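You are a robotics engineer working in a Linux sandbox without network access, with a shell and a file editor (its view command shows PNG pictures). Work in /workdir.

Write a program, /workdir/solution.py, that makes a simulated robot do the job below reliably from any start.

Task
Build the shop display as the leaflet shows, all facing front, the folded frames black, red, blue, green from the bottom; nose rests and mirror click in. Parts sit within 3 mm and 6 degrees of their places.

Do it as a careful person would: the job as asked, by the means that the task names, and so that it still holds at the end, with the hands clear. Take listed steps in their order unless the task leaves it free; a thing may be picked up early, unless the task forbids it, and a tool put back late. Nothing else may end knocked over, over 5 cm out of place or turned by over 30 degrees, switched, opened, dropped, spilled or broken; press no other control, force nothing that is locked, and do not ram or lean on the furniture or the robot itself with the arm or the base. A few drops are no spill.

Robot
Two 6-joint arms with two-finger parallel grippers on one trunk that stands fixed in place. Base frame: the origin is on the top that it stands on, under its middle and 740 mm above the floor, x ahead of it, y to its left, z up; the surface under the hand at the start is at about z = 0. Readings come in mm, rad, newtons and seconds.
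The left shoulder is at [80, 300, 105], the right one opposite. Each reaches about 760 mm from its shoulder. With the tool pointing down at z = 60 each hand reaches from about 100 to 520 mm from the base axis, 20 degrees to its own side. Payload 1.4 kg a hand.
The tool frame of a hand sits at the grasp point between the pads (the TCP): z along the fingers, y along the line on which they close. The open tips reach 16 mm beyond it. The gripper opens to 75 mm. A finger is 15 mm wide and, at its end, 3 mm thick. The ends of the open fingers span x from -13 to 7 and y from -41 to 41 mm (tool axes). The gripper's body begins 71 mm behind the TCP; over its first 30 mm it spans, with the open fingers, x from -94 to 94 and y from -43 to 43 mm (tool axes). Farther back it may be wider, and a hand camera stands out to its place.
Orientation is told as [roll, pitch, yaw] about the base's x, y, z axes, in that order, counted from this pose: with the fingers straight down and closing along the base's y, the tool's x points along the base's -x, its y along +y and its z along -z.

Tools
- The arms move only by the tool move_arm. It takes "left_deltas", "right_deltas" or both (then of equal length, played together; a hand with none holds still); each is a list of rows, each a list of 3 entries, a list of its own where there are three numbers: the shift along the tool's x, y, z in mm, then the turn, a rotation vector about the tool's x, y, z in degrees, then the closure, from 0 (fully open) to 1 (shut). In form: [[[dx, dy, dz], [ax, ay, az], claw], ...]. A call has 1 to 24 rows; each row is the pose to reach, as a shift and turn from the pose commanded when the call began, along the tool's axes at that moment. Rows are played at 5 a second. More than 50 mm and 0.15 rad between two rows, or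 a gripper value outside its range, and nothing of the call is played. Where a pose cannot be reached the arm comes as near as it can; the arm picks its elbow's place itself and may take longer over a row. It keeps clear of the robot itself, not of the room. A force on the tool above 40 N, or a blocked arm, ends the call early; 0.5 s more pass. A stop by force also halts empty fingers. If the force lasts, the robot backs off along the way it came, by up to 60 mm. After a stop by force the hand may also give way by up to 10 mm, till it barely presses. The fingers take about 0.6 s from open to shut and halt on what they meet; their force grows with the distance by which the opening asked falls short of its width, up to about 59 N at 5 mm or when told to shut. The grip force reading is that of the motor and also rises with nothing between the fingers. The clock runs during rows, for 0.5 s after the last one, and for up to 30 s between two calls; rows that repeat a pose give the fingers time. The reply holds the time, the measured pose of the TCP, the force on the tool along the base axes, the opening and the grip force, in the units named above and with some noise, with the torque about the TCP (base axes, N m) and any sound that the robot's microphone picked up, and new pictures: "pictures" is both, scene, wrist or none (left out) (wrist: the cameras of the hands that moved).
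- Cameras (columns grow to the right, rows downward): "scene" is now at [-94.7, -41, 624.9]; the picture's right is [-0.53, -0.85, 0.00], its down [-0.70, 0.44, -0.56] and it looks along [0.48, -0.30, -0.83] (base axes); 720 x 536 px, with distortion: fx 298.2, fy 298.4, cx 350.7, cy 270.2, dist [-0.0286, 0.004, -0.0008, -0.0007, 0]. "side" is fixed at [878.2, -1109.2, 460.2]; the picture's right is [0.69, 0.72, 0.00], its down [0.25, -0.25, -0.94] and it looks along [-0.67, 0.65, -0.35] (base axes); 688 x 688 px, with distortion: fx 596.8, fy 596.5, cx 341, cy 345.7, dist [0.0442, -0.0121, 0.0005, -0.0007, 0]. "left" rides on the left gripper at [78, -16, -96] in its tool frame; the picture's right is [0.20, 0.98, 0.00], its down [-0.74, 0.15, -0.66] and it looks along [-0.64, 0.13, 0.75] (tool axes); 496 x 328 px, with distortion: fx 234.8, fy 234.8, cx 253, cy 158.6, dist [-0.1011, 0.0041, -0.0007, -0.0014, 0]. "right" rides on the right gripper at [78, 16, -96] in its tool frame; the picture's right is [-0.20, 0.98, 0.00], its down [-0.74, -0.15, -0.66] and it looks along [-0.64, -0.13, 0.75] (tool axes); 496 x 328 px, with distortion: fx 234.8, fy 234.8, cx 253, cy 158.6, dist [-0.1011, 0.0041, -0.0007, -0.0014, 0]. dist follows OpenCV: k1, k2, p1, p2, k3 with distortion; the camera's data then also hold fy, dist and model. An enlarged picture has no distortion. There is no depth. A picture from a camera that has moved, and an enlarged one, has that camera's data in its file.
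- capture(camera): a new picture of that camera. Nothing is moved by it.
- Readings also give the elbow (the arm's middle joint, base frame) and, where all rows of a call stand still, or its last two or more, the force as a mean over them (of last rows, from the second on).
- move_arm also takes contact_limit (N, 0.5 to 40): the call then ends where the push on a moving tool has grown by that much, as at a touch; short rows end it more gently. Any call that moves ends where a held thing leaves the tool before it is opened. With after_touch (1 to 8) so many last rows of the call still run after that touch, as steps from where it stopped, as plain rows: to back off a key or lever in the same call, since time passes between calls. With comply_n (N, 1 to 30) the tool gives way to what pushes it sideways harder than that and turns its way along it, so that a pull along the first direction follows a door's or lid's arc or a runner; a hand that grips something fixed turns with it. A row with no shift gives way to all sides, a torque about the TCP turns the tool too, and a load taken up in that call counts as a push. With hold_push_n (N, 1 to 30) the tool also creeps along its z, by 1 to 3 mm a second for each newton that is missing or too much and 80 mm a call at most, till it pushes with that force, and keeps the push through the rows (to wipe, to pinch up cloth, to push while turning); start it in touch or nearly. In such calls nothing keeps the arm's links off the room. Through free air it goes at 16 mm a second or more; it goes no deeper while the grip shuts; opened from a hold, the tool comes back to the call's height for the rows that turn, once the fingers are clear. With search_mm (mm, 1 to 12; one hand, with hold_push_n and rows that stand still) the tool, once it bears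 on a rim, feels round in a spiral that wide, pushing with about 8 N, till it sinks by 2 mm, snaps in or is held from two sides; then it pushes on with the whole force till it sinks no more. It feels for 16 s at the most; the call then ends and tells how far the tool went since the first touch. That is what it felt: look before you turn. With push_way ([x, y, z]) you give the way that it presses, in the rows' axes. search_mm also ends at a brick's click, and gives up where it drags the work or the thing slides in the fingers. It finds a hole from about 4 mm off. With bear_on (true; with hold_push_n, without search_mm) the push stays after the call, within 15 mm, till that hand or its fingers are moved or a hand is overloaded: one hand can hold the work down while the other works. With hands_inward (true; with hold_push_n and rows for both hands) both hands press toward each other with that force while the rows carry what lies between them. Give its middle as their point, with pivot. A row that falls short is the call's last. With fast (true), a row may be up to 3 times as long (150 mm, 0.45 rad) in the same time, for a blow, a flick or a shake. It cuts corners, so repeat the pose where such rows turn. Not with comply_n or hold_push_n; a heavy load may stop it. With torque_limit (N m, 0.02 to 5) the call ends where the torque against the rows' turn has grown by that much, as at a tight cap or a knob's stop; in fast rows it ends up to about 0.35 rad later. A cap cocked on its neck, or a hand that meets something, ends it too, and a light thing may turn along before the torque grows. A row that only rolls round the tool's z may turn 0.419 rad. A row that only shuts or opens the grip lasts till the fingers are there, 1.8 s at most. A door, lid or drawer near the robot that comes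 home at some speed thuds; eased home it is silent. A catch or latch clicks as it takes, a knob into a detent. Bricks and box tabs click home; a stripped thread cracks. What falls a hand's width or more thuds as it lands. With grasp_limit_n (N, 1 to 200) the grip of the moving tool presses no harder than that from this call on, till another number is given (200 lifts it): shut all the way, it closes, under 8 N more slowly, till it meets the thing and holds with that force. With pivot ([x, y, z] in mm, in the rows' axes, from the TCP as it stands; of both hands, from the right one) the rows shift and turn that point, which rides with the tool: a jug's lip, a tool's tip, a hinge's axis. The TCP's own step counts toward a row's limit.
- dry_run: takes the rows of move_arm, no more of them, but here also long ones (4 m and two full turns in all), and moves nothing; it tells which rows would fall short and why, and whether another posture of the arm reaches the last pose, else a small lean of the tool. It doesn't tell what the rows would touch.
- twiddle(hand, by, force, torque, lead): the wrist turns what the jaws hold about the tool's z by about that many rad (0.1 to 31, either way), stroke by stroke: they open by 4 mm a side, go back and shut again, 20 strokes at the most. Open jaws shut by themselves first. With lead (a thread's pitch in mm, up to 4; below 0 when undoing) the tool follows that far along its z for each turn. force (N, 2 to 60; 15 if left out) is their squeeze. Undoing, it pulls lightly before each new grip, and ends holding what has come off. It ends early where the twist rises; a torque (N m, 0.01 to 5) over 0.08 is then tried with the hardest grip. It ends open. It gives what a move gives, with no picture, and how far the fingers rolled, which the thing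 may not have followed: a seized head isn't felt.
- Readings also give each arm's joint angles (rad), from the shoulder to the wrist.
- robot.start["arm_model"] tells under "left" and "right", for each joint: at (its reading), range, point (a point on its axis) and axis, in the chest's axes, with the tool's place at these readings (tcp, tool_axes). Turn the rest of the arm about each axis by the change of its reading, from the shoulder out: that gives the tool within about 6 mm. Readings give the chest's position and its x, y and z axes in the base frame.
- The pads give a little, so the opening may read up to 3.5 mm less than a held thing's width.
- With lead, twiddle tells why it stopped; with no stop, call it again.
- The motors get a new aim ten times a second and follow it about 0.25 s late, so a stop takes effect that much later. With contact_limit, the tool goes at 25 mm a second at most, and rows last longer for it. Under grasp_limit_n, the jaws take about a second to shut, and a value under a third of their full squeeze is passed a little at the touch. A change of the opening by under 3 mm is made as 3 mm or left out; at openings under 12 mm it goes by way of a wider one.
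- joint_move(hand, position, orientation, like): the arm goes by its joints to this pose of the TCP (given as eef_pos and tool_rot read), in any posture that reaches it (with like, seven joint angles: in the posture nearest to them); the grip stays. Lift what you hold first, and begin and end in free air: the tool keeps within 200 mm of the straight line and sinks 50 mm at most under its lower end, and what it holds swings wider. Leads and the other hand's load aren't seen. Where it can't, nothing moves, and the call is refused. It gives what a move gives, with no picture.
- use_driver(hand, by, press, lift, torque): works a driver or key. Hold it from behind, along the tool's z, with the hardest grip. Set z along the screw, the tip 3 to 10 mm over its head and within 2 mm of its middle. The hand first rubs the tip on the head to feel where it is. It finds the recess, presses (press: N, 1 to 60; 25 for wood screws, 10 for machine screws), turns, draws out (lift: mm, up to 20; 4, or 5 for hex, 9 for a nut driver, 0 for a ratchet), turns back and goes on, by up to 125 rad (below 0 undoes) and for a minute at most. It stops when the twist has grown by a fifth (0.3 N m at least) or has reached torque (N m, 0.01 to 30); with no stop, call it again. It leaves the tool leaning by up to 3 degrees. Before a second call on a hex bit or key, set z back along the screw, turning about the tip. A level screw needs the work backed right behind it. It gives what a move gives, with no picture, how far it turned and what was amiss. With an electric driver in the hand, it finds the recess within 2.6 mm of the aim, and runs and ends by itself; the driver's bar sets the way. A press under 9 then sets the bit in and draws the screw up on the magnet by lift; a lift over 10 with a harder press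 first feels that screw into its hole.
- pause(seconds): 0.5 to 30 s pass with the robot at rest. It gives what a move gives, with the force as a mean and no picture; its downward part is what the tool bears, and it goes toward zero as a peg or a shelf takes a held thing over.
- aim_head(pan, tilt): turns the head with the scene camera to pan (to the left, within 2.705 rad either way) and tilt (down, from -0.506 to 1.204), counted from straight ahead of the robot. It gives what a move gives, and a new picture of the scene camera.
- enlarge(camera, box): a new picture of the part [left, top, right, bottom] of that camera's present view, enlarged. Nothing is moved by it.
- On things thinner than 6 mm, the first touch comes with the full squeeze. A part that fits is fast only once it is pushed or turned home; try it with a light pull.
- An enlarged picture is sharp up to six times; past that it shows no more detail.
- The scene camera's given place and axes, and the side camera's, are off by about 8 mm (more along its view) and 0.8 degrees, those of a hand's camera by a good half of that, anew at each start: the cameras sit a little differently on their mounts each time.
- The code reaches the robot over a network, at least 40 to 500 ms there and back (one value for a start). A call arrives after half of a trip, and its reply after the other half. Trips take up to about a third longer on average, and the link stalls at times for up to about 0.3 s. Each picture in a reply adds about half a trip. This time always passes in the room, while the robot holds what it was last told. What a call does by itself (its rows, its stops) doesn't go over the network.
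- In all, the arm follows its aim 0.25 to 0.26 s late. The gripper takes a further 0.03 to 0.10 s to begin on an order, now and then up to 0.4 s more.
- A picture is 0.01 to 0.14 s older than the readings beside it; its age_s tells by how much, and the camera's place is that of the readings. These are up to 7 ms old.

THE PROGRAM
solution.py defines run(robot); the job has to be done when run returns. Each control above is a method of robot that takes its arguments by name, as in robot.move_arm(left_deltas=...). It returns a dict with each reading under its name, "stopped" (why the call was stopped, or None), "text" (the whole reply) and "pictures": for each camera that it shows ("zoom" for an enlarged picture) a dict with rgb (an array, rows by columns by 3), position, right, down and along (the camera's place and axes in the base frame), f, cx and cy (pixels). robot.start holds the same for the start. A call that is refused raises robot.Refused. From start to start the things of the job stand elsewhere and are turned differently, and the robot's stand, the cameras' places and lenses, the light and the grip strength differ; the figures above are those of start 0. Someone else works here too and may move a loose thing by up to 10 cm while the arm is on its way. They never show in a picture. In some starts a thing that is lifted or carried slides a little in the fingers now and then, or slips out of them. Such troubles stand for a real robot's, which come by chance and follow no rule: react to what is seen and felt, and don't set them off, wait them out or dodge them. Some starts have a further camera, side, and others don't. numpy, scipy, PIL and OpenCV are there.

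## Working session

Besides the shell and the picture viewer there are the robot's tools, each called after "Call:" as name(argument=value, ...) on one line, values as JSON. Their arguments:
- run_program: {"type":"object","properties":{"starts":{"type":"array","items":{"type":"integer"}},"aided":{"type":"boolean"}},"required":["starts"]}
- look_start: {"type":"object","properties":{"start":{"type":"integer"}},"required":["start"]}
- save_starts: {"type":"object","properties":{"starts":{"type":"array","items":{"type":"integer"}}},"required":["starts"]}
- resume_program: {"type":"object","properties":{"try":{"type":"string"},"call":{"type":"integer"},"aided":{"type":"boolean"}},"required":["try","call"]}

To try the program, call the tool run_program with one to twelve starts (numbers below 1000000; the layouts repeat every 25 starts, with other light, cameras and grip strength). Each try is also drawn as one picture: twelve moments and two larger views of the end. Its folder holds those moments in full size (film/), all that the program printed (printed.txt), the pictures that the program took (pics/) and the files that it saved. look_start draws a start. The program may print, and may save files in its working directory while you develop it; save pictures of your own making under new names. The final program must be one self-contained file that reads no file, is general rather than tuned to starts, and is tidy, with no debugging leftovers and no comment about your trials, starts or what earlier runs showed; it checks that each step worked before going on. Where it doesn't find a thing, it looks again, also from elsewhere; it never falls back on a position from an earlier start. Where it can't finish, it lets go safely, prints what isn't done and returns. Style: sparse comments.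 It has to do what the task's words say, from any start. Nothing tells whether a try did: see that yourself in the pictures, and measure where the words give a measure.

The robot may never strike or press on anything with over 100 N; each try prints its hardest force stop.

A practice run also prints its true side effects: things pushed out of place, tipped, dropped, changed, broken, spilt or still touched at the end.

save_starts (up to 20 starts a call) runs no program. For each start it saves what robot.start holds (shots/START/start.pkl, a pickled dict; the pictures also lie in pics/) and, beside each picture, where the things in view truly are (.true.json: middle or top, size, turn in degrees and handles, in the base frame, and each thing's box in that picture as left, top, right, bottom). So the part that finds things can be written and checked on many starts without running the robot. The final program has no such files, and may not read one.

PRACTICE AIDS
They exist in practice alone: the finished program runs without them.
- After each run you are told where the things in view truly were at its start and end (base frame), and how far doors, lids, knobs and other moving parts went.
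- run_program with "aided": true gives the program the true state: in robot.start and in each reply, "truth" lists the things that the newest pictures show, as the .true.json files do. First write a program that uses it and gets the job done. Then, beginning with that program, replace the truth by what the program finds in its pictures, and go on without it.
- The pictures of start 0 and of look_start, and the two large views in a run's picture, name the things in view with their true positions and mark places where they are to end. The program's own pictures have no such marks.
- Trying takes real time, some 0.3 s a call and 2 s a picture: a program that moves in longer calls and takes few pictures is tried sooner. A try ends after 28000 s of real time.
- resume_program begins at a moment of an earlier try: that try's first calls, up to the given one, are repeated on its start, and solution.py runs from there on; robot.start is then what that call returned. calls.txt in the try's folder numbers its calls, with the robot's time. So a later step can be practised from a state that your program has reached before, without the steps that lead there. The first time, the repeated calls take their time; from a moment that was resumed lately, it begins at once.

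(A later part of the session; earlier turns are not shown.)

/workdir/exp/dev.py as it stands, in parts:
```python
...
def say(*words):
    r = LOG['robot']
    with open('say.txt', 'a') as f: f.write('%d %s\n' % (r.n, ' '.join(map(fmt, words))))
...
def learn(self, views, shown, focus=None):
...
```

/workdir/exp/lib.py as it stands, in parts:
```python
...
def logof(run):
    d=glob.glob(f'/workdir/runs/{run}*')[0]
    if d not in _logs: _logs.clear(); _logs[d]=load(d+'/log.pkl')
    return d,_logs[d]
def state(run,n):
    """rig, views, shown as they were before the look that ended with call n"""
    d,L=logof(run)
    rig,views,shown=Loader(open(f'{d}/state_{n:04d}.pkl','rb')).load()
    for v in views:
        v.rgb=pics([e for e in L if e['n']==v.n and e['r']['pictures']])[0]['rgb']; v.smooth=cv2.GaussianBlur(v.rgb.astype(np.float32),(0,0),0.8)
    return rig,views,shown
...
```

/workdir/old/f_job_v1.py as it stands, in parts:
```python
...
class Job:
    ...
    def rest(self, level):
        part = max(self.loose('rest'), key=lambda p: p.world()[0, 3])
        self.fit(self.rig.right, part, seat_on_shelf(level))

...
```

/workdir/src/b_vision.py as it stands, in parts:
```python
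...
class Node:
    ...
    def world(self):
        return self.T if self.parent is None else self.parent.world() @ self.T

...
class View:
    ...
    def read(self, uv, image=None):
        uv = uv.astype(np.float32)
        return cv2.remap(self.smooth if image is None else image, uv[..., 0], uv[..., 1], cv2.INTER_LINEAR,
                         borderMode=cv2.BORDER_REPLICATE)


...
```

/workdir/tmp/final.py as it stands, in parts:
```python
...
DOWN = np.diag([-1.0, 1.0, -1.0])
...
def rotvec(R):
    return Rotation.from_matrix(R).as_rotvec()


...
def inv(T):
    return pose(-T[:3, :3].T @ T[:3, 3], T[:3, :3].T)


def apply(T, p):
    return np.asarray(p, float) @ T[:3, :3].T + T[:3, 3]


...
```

```bash
cd /workdir/exp; cat > tamp.py <<'E'
from lib import *
import sys,re
np.set_printoptions(precision=1,suppress=True,linewidth=200)
for d in sorted(glob.glob('/workdir/runs/%s*'%sys.argv[1])):
    run=d.split('/')[-1]; S=open(d+'/say.txt').read()
    for m in re.finditer(r'^(\d+) note tamp\n((?:\d+ (?:  look|lost|press).*\n)+)',S,re.M):
        n0=int(re.findall(r'^(\d+)   look',m[2],re.M)[-1]); n1=int(re.findall(r'^(\d+) press',m[2],re.M)[-1])
        _,L=logof(run); rig,views,shown=state(run,n0); rig.learn(views,shown,rig.focus); rest=rig.focus
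        by={e['n']:e['kw']['by'] for e in L if e['name']=='aims'}; print(run)
        for e in L:
            if n0<=e['n']<=n1 and 'right_eef_pos' in e['r'] and e['name']!='joint_move':
                rig.right.read(e['r']); r=e['r']; T=inv(rest.world())@rig.right.hand.T
                if by.get(e['n'])=='push' or by.get(e['n']+1)=='push': print('  ',e['n'],by.get(e['n'],e['name']),apply(T,[5,0,16]),np.degrees(rotvec(T[:3,:3]@DOWN)),r['right_opening'],r['right_wrist_force'],(r['stopped'] or '')[:60],r.get('heard') or '')
E
python tamp.py 039
```

```text
039_start153
   480 trim [ 1.1  0.4 18.6] [  0.4 -10.8   0.2] 7.5 [-0.6, -1.3, -0.9]  
   481 push [ 0.4 -0.4 17. ] [  0.4 -10.3   0.2] 7.5 [-0.6, 0.1, 1.3]  
   482 push [ 0.8 -0.5 16.4] [  0.4 -10.1   0.2] 7.8 [0.2, 0.6, 3.2]  
   483 push [ 0.9 -0.7 16.4] [  0.5 -10.    0.1] 8.1 [0.3, 0.7, 2.2]  
   484 push [ 0.6 -1.  15.4] [ 0.5 -9.9  0.1] 8.1 [-0.8, 0.9, 0.7]  snap
039_start155
   481 trim [ 1.9 -0.2 18.6] [ -0.1 -11.6  -0.5] 8.8 [-0.2, -0.4, -1.5]  
   482 push [ 1.3 -0.5 17.5] [ -0.  -11.3  -0.8] 8.3 [-0.1, -0.6, 1.0]  
   483 push [ 1.4 -1.  17.3] [ -0.  -11.3  -0.9] 8.3 [-0.3, 0.6, 2.1]  
   484 push [ 1.3 -0.7 16.9] [ -0.  -11.4  -0.9] 8.3 [-1.3, 0.6, 4.3] stopped in row 11 (right hand): the held thing left the tool 
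   486 push [ 1.3 -0.8 17.1] [ -0.1 -11.6  -0.9] 8.6 [-0.2, 0.4, 3.5]  
   487 push [ 1.3 -0.7 15.9] [ -0.1 -11.5  -0.9] 8.6 [-1.3, 1.0, 0.4]  snap
039_start156
   477 trim [ 2.1  0.  18.4] [  0.3 -11.4   0.7] 8.6 [-0.1, 0.7, 1.8]  
   478 push [ 1.3 -0.5 17.2] [  0.4 -10.9   0.5] 7.4 [0.3, 0.0, 1.7]  
   479 push [ 1.5  0.1 16.9] [  0.3 -10.7   0.7] 7.7 [-0.8, -1.0, 1.3]  
   480 push [ 1.6  0.5 16.9] [  0.4 -10.6   0.8] 7.9 [-1.6, -0.6, 0.5]  
   481 push [ 1.6  0.5 16.7] [  0.4 -10.5   0.8] 7.9 [-0.6, -1.3, 2.0]  
   482 push [ 1.4  0.6 15.5] [  0.3 -10.2   1. ] 7.9 [0.2, -1.0, 0.3]  snap
039_start157
   512 trim [ 1.9 -0.3 19.4] [  0.4 -11.6  -0.1] 7.0 [-0.4, 0.1, 0.2]  
   513 push [ 1.6 -0.5 17.5] [  0.6 -11.1  -0.1] 7.3 [1.1, 0.8, -0.3]  
   514 push [ 1.7 -0.5 17.3] [  0.6 -11.    0. ] 7.7 [0.1, 0.5, 1.5]  
   515 push [ 1.9 -0.1 16. ] [  0.6 -10.9   0.4] 7.7 [-0.4, 0.3, 0.9]  snap
039_start158
   523 trim [ 1.7  0.6 18.4] [  0.6 -10.9  -0.1] 8.1 [-0.8, 0.2, -0.9]  
   524 push [ 1.4  0.2 17.1] [  0.6 -10.6  -0.1] 8.3 [0.4, -0.3, 2.6]  
   525 push [ 1.7 -0.8 19.7] [  0.3 -11.   -0.2] 9.0 [1.0, 0.4, 0.8]  
   526 push [-0.2 -0.4 17.9] [  0.7 -10.1  -0.4] 7.4 [-0.8, -0.3, -0.3]  
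   527 push [-0.3 -0.8 16.8] [  0.6 -10.   -0.4] 7.8 [0.0, 1.1, 2.1]  
   528 push [-0.2 -0.4 15.7] [  0.7 -10.   -0.3] 8.1 [0.7, 1.3, 1.2]  snap
039_start159
   459 trim [ 2.6  0.1 18. ] [  0.3 -11.   -0.1] 8.7 [-2.4, 0.4, -0.9]  
   460 push [ 2.7  0.1 17.1] [  0.3 -10.5  -0. ] 8.1 [-0.5, 0.7, 0.3]  
   461 push [ 2.9  0.1 16.9] [  0.3 -10.5  -0. ] 8.1 [-0.8, -1.3, 0.7]  
   462 push [ 3.2  0.3 16.6] [  0.3 -10.4   0. ] 8.4 [-0.3, -1.0, 2.7]  
   463 push [ 3.1 -0.1 15.8] [  0.4 -10.2  -0.1] 8.4 [-0.4, -0.7, 6.8] stopped in row 11 (right hand): the held thing left the tool 
   465 push [ 3.3  0.1 16.1] [  0.4 -10.3   0. ] 8.4 [0.0, -0.3, 5.8] stopped in row 8 (right hand): the held thing left the tool; 
   467 push [ 3.3  0.2 16.1] [  0.4 -10.2   0. ] 8.4 [-1.3, -0.4, 4.8] stopped in row 7 (right hand): the held thing left the tool; 
   469 push [ 3.2  0.  16.2] [  0.4 -10.1  -0.1] 8.1 [-0.3, 0.1, 4.9] stopped in row 6 (right hand): the held thing left the tool; 
039_start159
   486 trim [ 2.   0.5 19.5] [ -0.4 -12.   -0.4] 8.7 [-0.9, 0.5, 1.0]  
   487 push [ 0.4  2.9 18.9] [  0.3 -11.7  -0.3] 7.4 [0.4, -0.5, 3.1]  
   488 push [ 0.4  2.8 18.8] [  0.4 -11.6  -0.4] 7.4 [-0.6, -0.1, 2.9]  
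   489 push [ 0.3  2.4 18.9] [  0.5 -11.5  -0.5] 7.4 [-0.3, 0.6, 2.4]  
   490 push [ 0.3  3.5 17.7] [  0.5 -11.4  -0.4] 7.4 [-0.7, -0.2, 1.2]  snap
```

```bash
cd /workdir && ls && wc -l src/* && grep -n "ASTRIDE" src/*.py && cat final.sh build.sh
```

```text
build.sh
dev.json
exp
final.sh
old
pics
runs
shots
solution.py
src
start0
tmp
   144 src/a_kin.py
   501 src/b_vision.py
   137 src/c_parts.py
   398 src/d_arm.py
   244 src/e_rig.py
   671 src/f_job.py
     6 src/run.txt
  2101 total
src/f_job.py:49:ASTRIDE = Grip(pose([2, 0, 18.6], ry(-12) @ DOWN) @ pose([-5, 0, -16]), 8, 22)
src/f_job.py:429:        arm.grip(ASTRIDE.thick)
src/f_job.py:430:        self.approach(arm, part, ASTRIDE, 8)
src/f_job.py:432:        arm.grip(ASTRIDE.gape)
#!/bin/bash
cd /workdir
cat src/[a-z]_*.py src/run.txt | grep -v '^ *self\.say(' | grep -v '# dev$' > ${1:-solution.py}
python -c "import ast;ast.parse(open('${1:-solution.py}').read())"
#!/bin/bash
cd /workdir
cat src/[a-z]_*.py "$@" > solution.py
python -c "import ast;ast.parse(open('/workdir/solution.py').read())"
```

```bash
cd /workdir && cat src/a_kin.py src/b_vision.py
```

```text
import contextlib
import itertools
import math
from collections import Counter, namedtuple

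import numpy as np
import cv2
from scipy.spatial.transform import Rotation

UP = np.array([0, 0, 1.0])
DOWN = np.diag([-1.0, 1.0, -1.0])
MOVING = [0, 1, 3, 4, 5, 6]
REFERENCE = np.array([0, 0, math.pi / 2, 0, math.pi / 2, 0])


def unit(v):
    v = np.asarray(v, float)
    return v / np.linalg.norm(v)


def rot(v):
    return cv2.Rodrigues(np.asarray(v, float).reshape(3))[0]


def rotvec(R):
    return Rotation.from_matrix(R).as_rotvec()


def rx(deg):
    return rot([math.radians(deg), 0, 0])


def ry(deg):
    return rot([0, math.radians(deg), 0])


def rz(deg):
    return rot([0, 0, math.radians(deg)])


def pose(p=(0, 0, 0), R=None):
    T = np.eye(4)
    T[:3, 3] = p
    if R is not None:
        T[:3, :3] = R
    return T


def inv(T):
    return pose(-T[:3, :3].T @ T[:3, 3], T[:3, :3].T)


def apply(T, p):
    return np.asarray(p, float) @ T[:3, :3].T + T[:3, 3]


def ortho(R):
    u, _, v = np.linalg.svd(R)
    return u @ v


def gap(A, B):
    """Shift and turn that lead from pose A to pose B, in their common frame."""
    return np.r_[B[:3, 3] - A[:3, 3], rotvec(B[:3, :3] @ A[:3, :3].T)]


def nudge(T, d):
    return pose(T[:3, 3] + d[:3], rot(d[3:]) @ T[:3, :3])


def raised(T, height):
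    return pose(UP * height) @ T


def backed(T, distance):
    return T @ pose([0, 0, -distance])


def heading(T):
    return math.degrees(math.atan2(T[1, 0] - T[0, 1], T[0, 0] + T[1, 1]))


class Chain:
    """Kinematics of one arm."""

    def __init__(self, model, chest):
        self.at = np.array(model['at'])[MOVING]
        low, high = np.array(model['range'])[MOVING].T
        self.low, self.high = np.maximum(low, [-2, -1.3, 0.55, -1, 0.65, -3]), np.minimum(high, [2, 2, 2.55, 2, 2.5, 3])
        self.point = np.array(model['point'])[MOVING] + chest
        self.axis = np.array([unit(model['axis'][i]) for i in MOVING])
        self.tool = pose(np.array(model['tcp']) + chest, ortho(np.array(model['tool_axes']).T))

    def links(self, q):
        """How each link has moved from where it lies at the model's own readings."""
        T, links = np.eye(4), []
        for p, a, d in zip(self.point, self.axis, q - self.at):
            R = rot(a * d)
            T = T @ pose(p - R @ p, R)
            links.append(T)
        return np.array(links)

    def frames(self, q):
        links = self.links(q)
        turn = links[:, :3, :3]
        return links[5] @ self.tool, np.einsum('jab,jb->ja', turn, self.point) + links[:, :3, 3], np.einsum('jab,jb->ja', turn, self.axis)

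    def fk(self, q):
        return self.frames(q)[0]

    def jacobian(self, q):
        T, points, axes = self.frames(q)
        return T, np.vstack([np.cross(axes, T[:3, 3] - points).T, axes.T])

    def ik(self, goal, q):
        """Joint angles nearest to the goal, and the miss in mm (a degree counts as one)."""
        weight = np.array([1, 1, 1, 57, 57, 57.0])
        q = np.array(q, float)
        for _ in range(30):
            T, J = self.jacobian(q)
            e = gap(T, goal) * weight
            J = J * weight[:, None]
            step = np.linalg.solve(J.T @ J + 20 * np.eye(6), J.T @ e)
            held = ((q <= self.low) & (step < 0)) | ((q >= self.high) & (step > 0))
            if held.any():
                J[:, held] = 0
                step = np.linalg.solve(J.T @ J + 20 * np.eye(6), J.T @ e)
            size = np.abs(step).max()
            q = np.clip(q + step * min(1, 0.3 / max(size, 1e-9)), self.low, self.high)
            if size < 1e-5:
                break
        return q, float(np.linalg.norm(gap(self.fk(q), goal) * weight))

    def solve(self, goal):
        """Like ik, from an elbow-up posture that faces the goal."""
        wrist = apply(goal, [-44, 0, -170]) - self.point[0]
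        turn = math.atan2(wrist[1], wrist[0]) * self.axis[0][2]
        q = np.array([turn, 0.4, 1.3, 1.0, 1.57, 0.0])
        T, _, axes = self.frames(q)
        q[5] = np.clip(rotvec(goal[:3, :3] @ T[:3, :3].T) @ axes[5], -2, 2)
        return self.ik(goal, q)

    def margin(self, q):
        return float(min((q - self.low).min(), (self.high - q).min()))


# ---------------------------------------------------------------- solids and scenes

class Paint:
    """Rough colour of a material on level and on upright faces."""

    def __init__(self, top, side, creases=True, edges=True):
        self.top, self.side = np.array(top, float), np.array(side, float)
        self.creases, self.edges = creases, edges


BENCH = Paint((55, 130, 95), (55, 130, 95))
WHITE = Paint((220, 218, 210), (135, 135, 125))
WALNUT = Paint((110, 72, 52), (35, 22, 15))
BEECH = Paint((220, 170, 90), (150, 103, 40))
BRASS = Paint((195, 150, 45), (160, 120, 35), creases=False)
FINGER = Paint((48, 48, 48), (42, 42, 42), creases=False)
UNKNOWN = Paint((0, 0, 0), (0, 0, 0), edges=False)


class Solid:
    """Convex body between two outlines with equally many corners."""

    def __init__(self, a, b, paint):
        a, b = np.array(a, float), np.array(b, float)
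        n = len(a)
        a1, b1 = np.roll(a, -1, 0), np.roll(b, -1, 0)
        normals = np.vstack([np.cross(b1 - a, b - a1), np.cross(a - a[0], a1 - a[0]).sum(0),
                             np.cross(b - b[0], b1 - b[0]).sum(0)])
        normals /= np.linalg.norm(normals, axis=1, keepdims=True)
        on = np.vstack([(a + b + a1 + b1) / 4, a.mean(0), b.mean(0)])
        self.corners = np.vstack([a, b])
        self.centre = self.corners.mean(0)
        normals *= np.sign(((on - self.centre) * normals).sum(1))[:, None]
        self.normals, self.offsets = normals, (normals * on).sum(1)
        self.radius = np.linalg.norm(self.corners - self.centre, axis=1).max()
        i = np.arange(n)
        self.edges = np.concatenate([np.stack(e, 1) for e in ((a, a1), (b, b1), (a, b))])
        self.sides = np.concatenate([np.c_[i, i * 0 + n], np.c_[i, i * 0 + n + 1], np.c_[i, i - 1] % n])
        self.paint = paint


def block(x0, x1, y0, y1, z0, z1, paint, inset0=0.0, inset1=0.0):
    def ring(z, d):
        return [(x0 + d, y0 + d, z), (x1 - d, y0 + d, z), (x1 - d, y1 - d, z), (x0 + d, y1 - d, z)]
    return Solid(ring(z0, inset0), ring(z1, inset1), paint)


def prism(outline, axis, lo, hi, paint):
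    return Solid(np.insert(np.array(outline, float), axis, lo, 1), np.insert(np.array(outline, float), axis, hi, 1), paint)


def rod(p, q, radius, paint, n=12, up=(0.3, 0.5, 0.8)):
    """Prism from p to q; radius may be a pair (across, along up)."""
    p, q = np.array(p, float), np.array(q, float)
    u = unit(np.cross(q - p, up))
    v = unit(np.cross(u, q - p))
    a = (np.arange(n) + 0.5) * 2 * math.pi / n
    ru, rv = np.broadcast_to(radius, 2) / math.cos(math.pi / n)
    ring = np.outer(np.cos(a) * ru, u) + np.outer(np.sin(a) * rv, v)
    return Solid(p + ring, q + ring, paint)


def tube(points, radius, paint, up=(1, 0, 0), closed=False):
    """Six-sided bar through the points; radius is a pair (across, along up)."""
    points = np.array(points, float)
    ends = np.pad(points, ((1, 1), (0, 0)), 'wrap' if closed else 'edge')
    a, rings = np.arange(6) * math.pi / 3, []
    for p, along in zip(points, ends[2:] - ends[:-2]):
        u = unit(np.cross(along, up))
        rings.append(p + np.outer(np.sin(a) * radius[0] / 0.866, u) + np.outer(np.cos(a) * radius[1], unit(np.cross(u, along))))
    return [Solid(a, b, paint) for a, b in zip(rings, rings[1:] + rings[:closed])]


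def pierced(x0, x1, y0, y1, z0, z1, holes, paint):
    """Slab with holes (x0, x1, y0, y1) whose spans along y do not overlap unless they are equal."""
    solids, y = [], y0
    for span in sorted({h[2:] for h in holes}):
        solids.append(block(x0, x1, y, span[0], z0, z1, paint))
        x = x0
        for h in sorted(h for h in holes if h[2:] == span):
            solids.append(block(x, h[0], *span, z0, z1, paint))
            x = h[1]
        solids.append(block(x, x1, *span, z0, z1, paint))
        y = span[1]
    return solids + [block(x0, x1, y, y1, z0, z1, paint)]


class Shape:
    """Union of convex solids, packed for ray casting; a simpler hull may stand in for it in collision checks."""

    def __init__(self, solids, hull=None):
        self.hull = Shape(hull) if hull else self
        most = max(len(s.normals) for s in solids)
        fill = [np.minimum(np.arange(most), len(s.normals) - 1) for s in solids]
        self.normals = np.array([s.normals[i] for s, i in zip(solids, fill)])
        self.offsets = np.array([s.offsets[i] for s, i in zip(solids, fill)])
        self.centres = np.array([s.centre for s in solids])
        self.radii = np.array([s.radius for s in solids])
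        self.top = np.array([s.paint.top for s in solids])
        self.side = np.array([s.paint.side for s in solids])
        self.creases = np.array([s.paint.creases for s in solids])
        self.known = np.array([s.paint.edges for s in solids])
        self.edges = np.concatenate([s.edges for s in solids])
        self.edge_normals = np.concatenate([s.normals[s.sides] for s in solids])
        self.edge_known = np.concatenate([np.full(len(s.edges), s.paint.edges) for s in solids])
        self.corners = np.concatenate([s.corners for s in solids])
        self.low, self.high = self.corners.min(0), self.corners.max(0)
        self.middle, self.radius = (self.low + self.high) / 2, np.linalg.norm(self.high - self.low) / 2
        points = np.concatenate([np.linspace(a, b, int(np.linalg.norm(b - a) / 6) + 2) for a, b in self.edges])
        self.points = points[np.unique(np.round(points / 2), axis=0, return_index=True)[1]]

    def cast(self, origin, rays):
        """Distance, solid and face normal of the first hit of each unit ray."""
        depth, solid, normal = np.full(len(rays), np.inf), np.zeros(len(rays), int), np.zeros((len(rays), 3))
        with np.errstate(divide='ignore', invalid='ignore'):
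            a, b = (self.low - origin) / rays, (self.high - origin) / rays
            near = np.flatnonzero(np.maximum(np.minimum(a, b).max(1), 0) <= np.maximum(a, b).min(1))
            if not len(near):
                return depth, solid, normal
            to = self.centres - origin
            along = rays[near] @ to.T
            i, s = np.nonzero(((to ** 2).sum(1) - along ** 2 < self.radii ** 2) & (along > -self.radii))
            i = near[i]
            slope = np.einsum('pmk,pk->pm', self.normals[s], rays[i])
            t = (self.offsets - self.normals @ origin)[s] / slope
        enter = np.where(slope < 0, t, -np.inf)
        face = enter.argmax(1)
        first = enter[np.arange(len(i)), face]
        hit = np.flatnonzero((first > 1) & (first <= np.where(slope >= 0, t, np.inf).min(1)))
        hit = hit[np.argsort(-first[hit])]
        depth[i[hit]], solid[i[hit]], normal[i[hit]] = first[hit], s[hit], self.normals[s[hit], face[hit]]
        return depth, solid, normal

    def clearance(self, points, most):
        """Lower bound of the least distance from the points to the shape, negative inside."""
        points = points[((points > self.low - most) & (points < self.high + most)).all(1)]
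        planes = points @ self.normals.reshape(-1, 3).T - self.offsets.ravel()
        return planes.reshape(len(points), *self.offsets.shape).max(2).min(initial=most)


def distance(these, those, most):
    """Least distance, up to most, between two lists of (shape, pose); the bench counts among those."""
    least = min([most] + [(a.hull.corners @ A[2, :3]).min() + A[2, 3] for a, A in these])
    middles = [np.array([apply(T, s.middle) for s, T in group]).reshape(-1, 3) for group in (these, those)]
    radii = [np.array([s.radius for s, _ in group]) for group in (these, those)]
    near = np.linalg.norm(middles[0][:, None] - middles[1], axis=2) < radii[0][:, None] + radii[1] + most
    for i, j in zip(*np.nonzero(near)):
        a, b, T = these[i][0].hull, those[j][0].hull, inv(those[j][1]) @ these[i][1]
        corners = apply(T, a.corners)
        if (corners.min(0) < b.high + least).all() and (corners.max(0) > b.low - least).all():
            least = min(least, b.clearance(apply(T, a.points), most), a.clearance(apply(inv(T), b.points), most))
        if least <= 0:
            break
    return least


def spread(shift, turn):
    """Covariance of a pose from its deviations in mm and degrees."""
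    return np.diag(np.r_[np.broadcast_to(shift, 3), np.radians(np.broadcast_to(turn, 3))] ** 2)


def step_of(A, B):
    """Shift and turn from pose A to pose B in A's axes."""
    D = inv(A) @ B
    return np.r_[D[:3, 3], rotvec(D[:3, :3])]


def moved(T, d):
    return T @ pose(d[:3], rot(d[3:]))


class Node:
    """A rigid thing with a pose relative to its parent."""

    def __init__(self, name, shape=None, T=None, parent=None):
        self.name, self.shape = name, shape
        self.T, self.parent = np.eye(4) if T is None else T, parent

    def world(self):
        return self.T if self.parent is None else self.parent.world() @ self.T

    def line(self):
        return [self] + (self.parent.line() if self.parent else [])

    def attach(self, parent):
        W = self.world()
        self.parent, self.T = parent, W if parent is None else inv(parent.world()) @ W

    def placed(self):
        return self.shape, self.world()

    def sensitivity(self):
        return np.eye(6)

    def correct(self, step):
        self.T = moved(self.T, step)


def trace(bodies, origin, rays):
    """What each ray meets first: distance, body (-1 for the bench), expected colour, and what is known of it."""
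    with np.errstate(divide='ignore'):
        depth = np.where(rays[:, 2] < 0, -origin[2] / rays[:, 2], 1e4) + 3
    which, colour = np.full(len(rays), -1), np.tile(BENCH.top, (len(rays), 1))
    known, creases = np.ones(len(rays), bool), np.ones(len(rays), bool)
    for k, body in enumerate(bodies):
        W, shape = body.world(), body.shape
        d, solid, normal = shape.cast(apply(inv(W), origin), rays @ W[:3, :3])
        i = np.flatnonzero(d < depth)
        s = solid[i]
        lit = np.clip(normal[i] @ W[2, :3], -0.3, 1)[:, None]
        depth[i], which[i], known[i], creases[i] = d[i], k, shape.known[s], shape.creases[s]
        colour[i] = shape.side[s] + lit * (shape.top[s] - shape.side[s])
    return depth, which, colour, known, creases


# ---------------------------------------------------------------- pictures and pose fitting

def camera_pose(picture):
    return pose(picture['position'], ortho(np.array([picture['right'], picture['down'], picture['along']]).T))


class View:
    """A picture together with the node of the camera that took it."""

    def __init__(self, picture, camera):
        self.camera = camera
        self.rgb = picture['rgb']
        self.smooth = cv2.GaussianBlur(self.rgb.astype(np.float32), (0, 0), 0.8)
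        self.size = np.array(self.rgb.shape[1::-1])
        self.f = np.array([picture['f'], picture.get('fy', picture['f'])])
        self.centre = np.array([picture['cx'], picture['cy']]) - PIXEL_MIDDLE
        self.dist = np.array(picture.get('dist', np.zeros(5)), float)

    def project(self, points):
        """Pixel positions and depths of points in the base frame."""
        p = apply(inv(self.camera.world()), points)
        z = np.maximum(p[..., 2], 1.0)
        x, y = p[..., 0] / z, p[..., 1] / z
        k1, k2, p1, p2, _ = self.dist
        r2 = np.minimum(x * x + y * y, 3.5)
        s = 1 + k1 * r2 + k2 * r2 * r2
        uv = np.stack([x * s + 2 * p1 * x * y + p2 * (r2 + 2 * x * x), y * s + p1 * (r2 + 2 * y * y) + 2 * p2 * x * y], -1)
        return uv * self.f + self.centre, p[..., 2]

    def rays(self, uv):
        goal = (uv - self.centre) / self.f
        p = goal.copy()
        k1, k2, p1, p2, _ = self.dist
        for _ in range(12 if self.dist.any() else 0):
            x, y = p.T
            r2 = np.minimum(x * x + y * y, 3.5)
            drift = np.c_[2 * p1 * x * y + p2 * (r2 + 2 * x * x), p1 * (r2 + 2 * y * y) + 2 * p2 * x * y]
            p = (goal - drift) / (1 + k1 * r2 + k2 * r2 * r2)[:, None]
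        d = np.c_[p, np.ones(len(p))] @ self.camera.world()[:3, :3].T
        return d / np.linalg.norm(d, axis=1, keepdims=True)

    def inside(self, points, margin=3):
        uv, z = self.project(points)
        return (z > 15) & (uv > margin).all(-1) & (uv < self.size - 1 - margin).all(-1)

    def read(self, uv, image=None):
        uv = uv.astype(np.float32)
        return cv2.remap(self.smooth if image is None else image, uv[..., 0], uv[..., 1], cv2.INTER_LINEAR,
                         borderMode=cv2.BORDER_REPLICATE)


PIXEL_MIDDLE = 0.5
PLAIN = 0.85


def tone(rgb):
    return np.log(rgb + 30.0)


def hue(tones):
    """What a shadow leaves of a tone."""
    return tones - tones.mean(-1, keepdims=True)


def agreement(seen, expected):
    """From 0 to 1, how well each row of seen changes of tone matches its expected one."""
    size = np.linalg.norm(expected, axis=1, keepdims=True) + 1e-6
    part = np.einsum('nsc,nc->ns', seen, expected) / size
    return np.clip((part - 0.04) / (0.35 * size), 0, 1) * np.clip(part / (np.linalg.norm(seen, axis=2) + 1e-6), 0, 1) ** 3


class Marks:
    """Points on the edges of one body that a view should show, with the colours expected beside them."""

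    def __init__(self, view, body, bodies, spacing):
        self.view, self.body = view, body
        W, shape, eye = body.world(), body.shape, view.camera.world()[:3, 3]
        facing = np.einsum('ejk,ek->ej', shape.edge_normals, apply(inv(W), eye) - shape.edges.mean(1))
        edge = np.flatnonzero((facing.max(1) > 0) & shape.edge_known)
        ends, z = view.project(apply(W, shape.edges[edge]))
        length = np.linalg.norm(ends[:, 1] - ends[:, 0], axis=1)
        count = np.where((z.max(1) > 15) & (length > 2.5), np.clip(np.round(length / spacing), 1, 250), 0).astype(int)
        share = (np.arange(count.sum()) - np.repeat(np.cumsum(count) - count, count) + 0.5) / np.repeat(count, count)
        self.edge, self.share = np.repeat(edge, count), share
        self.keep(view.inside(apply(W, self.local())))
        points = apply(W, self.local())
        along = np.diff(shape.edges[self.edge], axis=1)[:, 0] @ W[:3, :3].T
        self.uv, z = view.project(points)
        tangent = view.project(points + 0.1 * along / np.linalg.norm(along, axis=1, keepdims=True))[0] - self.uv
        self.normal = tangent[:, ::-1] * [1, -1] / np.maximum(np.linalg.norm(tangent, axis=1, keepdims=True), 1e-9)
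        self.scale = z / view.f[0]
        n = len(points)
        rays = view.rays(np.concatenate([self.uv + k * self.normal for k in (-0.02, 0.02, -2, 2, -5, 5)]))
        depth, which, colour, known, creases = (v.reshape(6, n, *v.shape[1:]) for v in trace(bodies, eye, rays))
        own = which == bodies.index(body)
        touches = own[:2] & (np.abs(depth[:2] - np.linalg.norm(points - eye, axis=1)) < 0.6)
        sheer = np.linalg.norm(tone(colour[1]) - tone(colour[0]), axis=1)
        self.contrast = tone(colour[3]) - tone(colour[2])
        steady = np.linalg.norm(tone(colour[2:4]) - tone(colour[:2]), axis=2).max(0) < 0.5 * sheer
        soft = own[:2].all(0) & ~creases[:2].any(0)
        self.keep(touches.any(0) & (sheer > 0.22) & steady & known.all(0) & ~soft)

    def keep(self, mask):
        for name in ('edge', 'share', 'uv', 'normal', 'scale', 'contrast'):
            if hasattr(self, name):
                setattr(self, name, getattr(self, name)[mask])

    def local(self):
        ends = self.body.shape.edges[self.edge]
        return ends[:, 0] + self.share[:, None] * (ends[:, 1] - ends[:, 0])

    def jacobian(self, free):
        points = apply(self.body.world(), self.local())
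        uv = self.view.project(points)[0]
        g = np.stack([((self.view.project(points + 0.01 * e)[0] - uv) * self.normal).sum(1) / 0.01 for e in np.eye(3)], 1)
        self.pull = (g * self.scale[:, None] @ self.body.world()[:3, :3]) ** 2
        J = np.zeros((len(points), 6 * len(free)))
        for k, node in enumerate(free):
            sign = (node in self.body.line()) - (node in self.view.camera.line())
            if sign:
                W = node.world()
                J[:, 6 * k:6 * k + 6] = sign * np.c_[g @ W[:3, :3], np.cross(points - W[:3, 3], g) @ W[:3, :3]]
        return J

    def scan(self, reach):
        """How well the picture bears out each mark at every offset, and the best-placed offset near each."""
        s = np.arange(-reach - 2, reach + 3)
        line = self.uv[:, None] + s[None, :, None] * self.normal[:, None]
        tangent = (self.normal[:, ::-1] * [1, -1])[:, None]
        profile = sum(self.view.read(line + k * tangent) for k in (-1.5, 0, 1.5)) / 3
        seen = tone(profile[:, 4:]) - tone(profile[:, :-4])
        quality, change = agreement(seen, self.contrast), profile[:, 2:] - profile[:, :-2]
        by_hue = agreement(hue(seen), hue(self.contrast)) * (np.linalg.norm(hue(self.contrast), axis=1, keepdims=True) > 0.4)
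        quality = np.maximum(quality, 0.8 * by_hue)
        slope = np.linalg.norm(change, axis=2)
        before, here, after = slope[:, :-2], slope[:, 1:-1], slope[:, 2:]
        peak = (here >= before) & (here > after) & (here > 0) & ((line[:, 2:-2] > 1) & (line[:, 2:-2] < self.view.size - 2)).all(2)
        fine = np.clip(0.5 * (before - after) / np.minimum(before - 2 * here + after, -1e-6), -0.5, 0.5)
        return quality * peak, s[2:-2] + fine * peak


class Fit:
    """Moves the free nodes, within their joint uncertainty, till the edges of the shown bodies match the views."""

    def __init__(self, views, bodies, shown, free, cov):
        self.views, self.bodies, self.shown, self.free = views, bodies, shown, free
        self.start = [node.T.copy() for node in free]
        self.before, self.cov, self.prior = cov, cov, np.linalg.inv(cov)
        self.marks, self.support = [], {}

    def drift(self):
        return np.concatenate([step_of(T, node.T) for T, node in zip(self.start, self.free)])

    def shift(self, x):
        for k, node in enumerate(self.free):
            node.T = moved(node.T, x[6 * k:6 * k + 6])

    def undo(self):
        for T, node in zip(self.start, self.free):
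            node.T = T.copy()

    def lay(self, shown, spacing):
        marks = (Marks(v, b, self.bodies, spacing) for v in self.views for b in shown
                 if v.inside(apply(b.world(), b.shape.hull.points)).any())
        self.marks = [m for m in marks if len(m.edge)]
        return sum(len(m.edge) for m in self.marks) > 5

    def search(self, shown, tries=1200):
        """Stochastic search of the uncertainty that is left for the poses that most edges bear out."""
        if not self.lay(shown, 9):
            return
        rng = np.random.default_rng(len(self.marks))
        root = np.linalg.cholesky((self.cov + self.cov.T) / 2)
        J = np.vstack([m.jacobian(self.free) for m in self.marks]) @ root
        width = np.linalg.norm(J, axis=1)
        reach = int(np.clip(3 * np.percentile(width, 90), 6, 90))
        quality = np.vstack([m.scan(reach)[0] for m in self.marks]).astype(np.float32)
        pick = rng.permutation(len(J))[:500]
        J, quality = J[pick], quality[pick]
        _, sizes, axes = np.linalg.svd(J, full_matrices=False)
        axes = axes[:int(np.clip((sizes > 0.6 * len(J) ** 0.5).sum(), 2, 12))]
        J = J @ axes.T
        size, best, blur = 1.0, np.zeros((1, len(axes))), max(np.median(width) / 4, 1.2)
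        while True:
            field = quality.copy()
            for k in range(1, min(int(2.5 * blur), reach) + 1):
                near = np.float32(math.exp(-0.5 * (k / blur) ** 2))
                field[:, k:] = np.maximum(field[:, k:], near * quality[:, :-k])
                field[:, :-k] = np.maximum(field[:, :-k], near * quality[:, k:])
            for _ in range(2):
                x = best[rng.integers(len(best), size=tries)] + size * rng.standard_normal((tries, len(axes)))
                x[:len(best)] = best
                at = np.clip(np.rint(x @ J.T).astype(np.int32) + reach, 0, 2 * reach)
                score = field[np.arange(len(J)), at].sum(1) - 0.5 * (x ** 2).sum(1)
                best = x[np.argsort(-score)[:tries // 40]]
                size *= 0.7
            if blur <= 1.2:
                break
            blur = max(blur * 0.6, 1.2)
        self.shift(root @ axes.T @ best[0])

    def refine(self, shown, reach):
        """Robust least squares on the nearest fitting edges; tells whether there were any."""
        self.support = {}
        if not self.lay(shown, 7):
            return False
        quality, where = (np.vstack(v) for v in zip(*[m.scan(reach) for m in self.marks]))
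        J = np.vstack([m.jacobian(self.free) for m in self.marks])
        drift, x = self.drift(), np.zeros(J.shape[1])
        for blur in np.geomspace(reach / 2, 0.8, 9):
            miss = where - (J @ x)[:, None]
            like = quality / (1 + (miss / blur) ** 2) ** 2
            at = np.arange(len(J)), like.argmax(1)
            weight = like[at] / max(blur, 1.2) ** 2
            info = J.T @ (J * weight[:, None]) + self.prior
            x = np.linalg.solve(info, J.T @ (weight * where[at]) - self.prior @ drift)
        self.shift(x)
        self.cov = np.linalg.inv(info)
        good = (quality[at] > 0.25) & (np.abs(where[at] - J @ x) < 1.3)
        for m, met in zip(self.marks, np.split(good, np.cumsum([len(m.edge) for m in self.marks]))):
            plain = np.clip(np.linalg.norm(m.contrast, axis=1) / PLAIN, 0, 1) ** 2
            m.good = met  # dev
            counts = np.c_[np.ones(len(met)), m.pull] * np.maximum(met, plain)[:, None]
            self.support[m.body] = self.support.get(m.body, 0) + np.array([met @ counts, counts.sum(0)])
        return True

    def laid(self, body):
        return self.support[body][1, 0] if body in self.support else 0

    def share(self, *bodies):
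        """Share of the expected edge points of these bodies (or of all) that were found."""
        met, laid = sum((self.support.get(b, 0) for b in bodies or self.shown), np.zeros((2, 4)))[:, 0]
        return met / max(laid, 12)

    def firmness(self, body):
        """The like share among the points that pin the body along whichever of its axes is worst borne out."""
        met, laid = self.support.get(body, np.zeros((2, 4)))
        return min([self.share(body)] + list(1.25 * (met[1:] + 1.2) / (laid[1:] + 2)))


class Belief:
    """One covariance over the errors of the arms, the cameras and the things, narrowed by every fit."""

    def __init__(self):
        self.cov, self.spans = np.zeros((0, 0)), {}

    def reset(self, node, cov):
        """Forgets what was known of the node's error."""
        if node not in self.spans:
            self.spans[node] = slice(len(self.cov), len(self.cov) + len(cov))
            self.cov = np.pad(self.cov, (0, len(cov)))
        self.cov[self.spans[node]] = self.cov[:, self.spans[node]] = 0
        self.loosen(node, cov)

    def loosen(self, node, cov):
        self.cov[self.spans[node], self.spans[node]] += cov

    def fade(self, node, keep, cov):
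        """Lets the node's errors lose memory: so much of each is kept, the rest is drawn anew."""
        self.cov[self.spans[node]] *= keep[:, None]
        self.cov[:, self.spans[node]] *= keep
        self.loosen(node, cov * (1 - keep ** 2))

    def link(self, nodes):
        link = np.zeros((6 * len(nodes), len(self.cov)))
        for k, node in enumerate(nodes):
            link[6 * k:6 * k + 6, self.spans[node]] = node.sensitivity()
        return link

    def fit(self, views, bodies, shown):
        used = {node for end in shown + [v.camera for v in views] for node in end.line()}
        free = [node for node in self.spans if node in used]
        link = self.link(free)
        return Fit(views, bodies, shown, free, link @ self.cov @ link.T + np.kron(np.eye(len(free)), spread(0.12, 0.05)))

    def accept(self, fit):
        drift = fit.drift()
        fit.undo()
        gain = self.cov @ self.link(fit.free).T @ fit.prior
        self.cov -= gain @ (fit.before - fit.cov) @ gain.T
        self.cov = (self.cov + self.cov.T) / 2
        step = gain @ drift
        for node, span in self.spans.items():
            node.correct(step[span])
```

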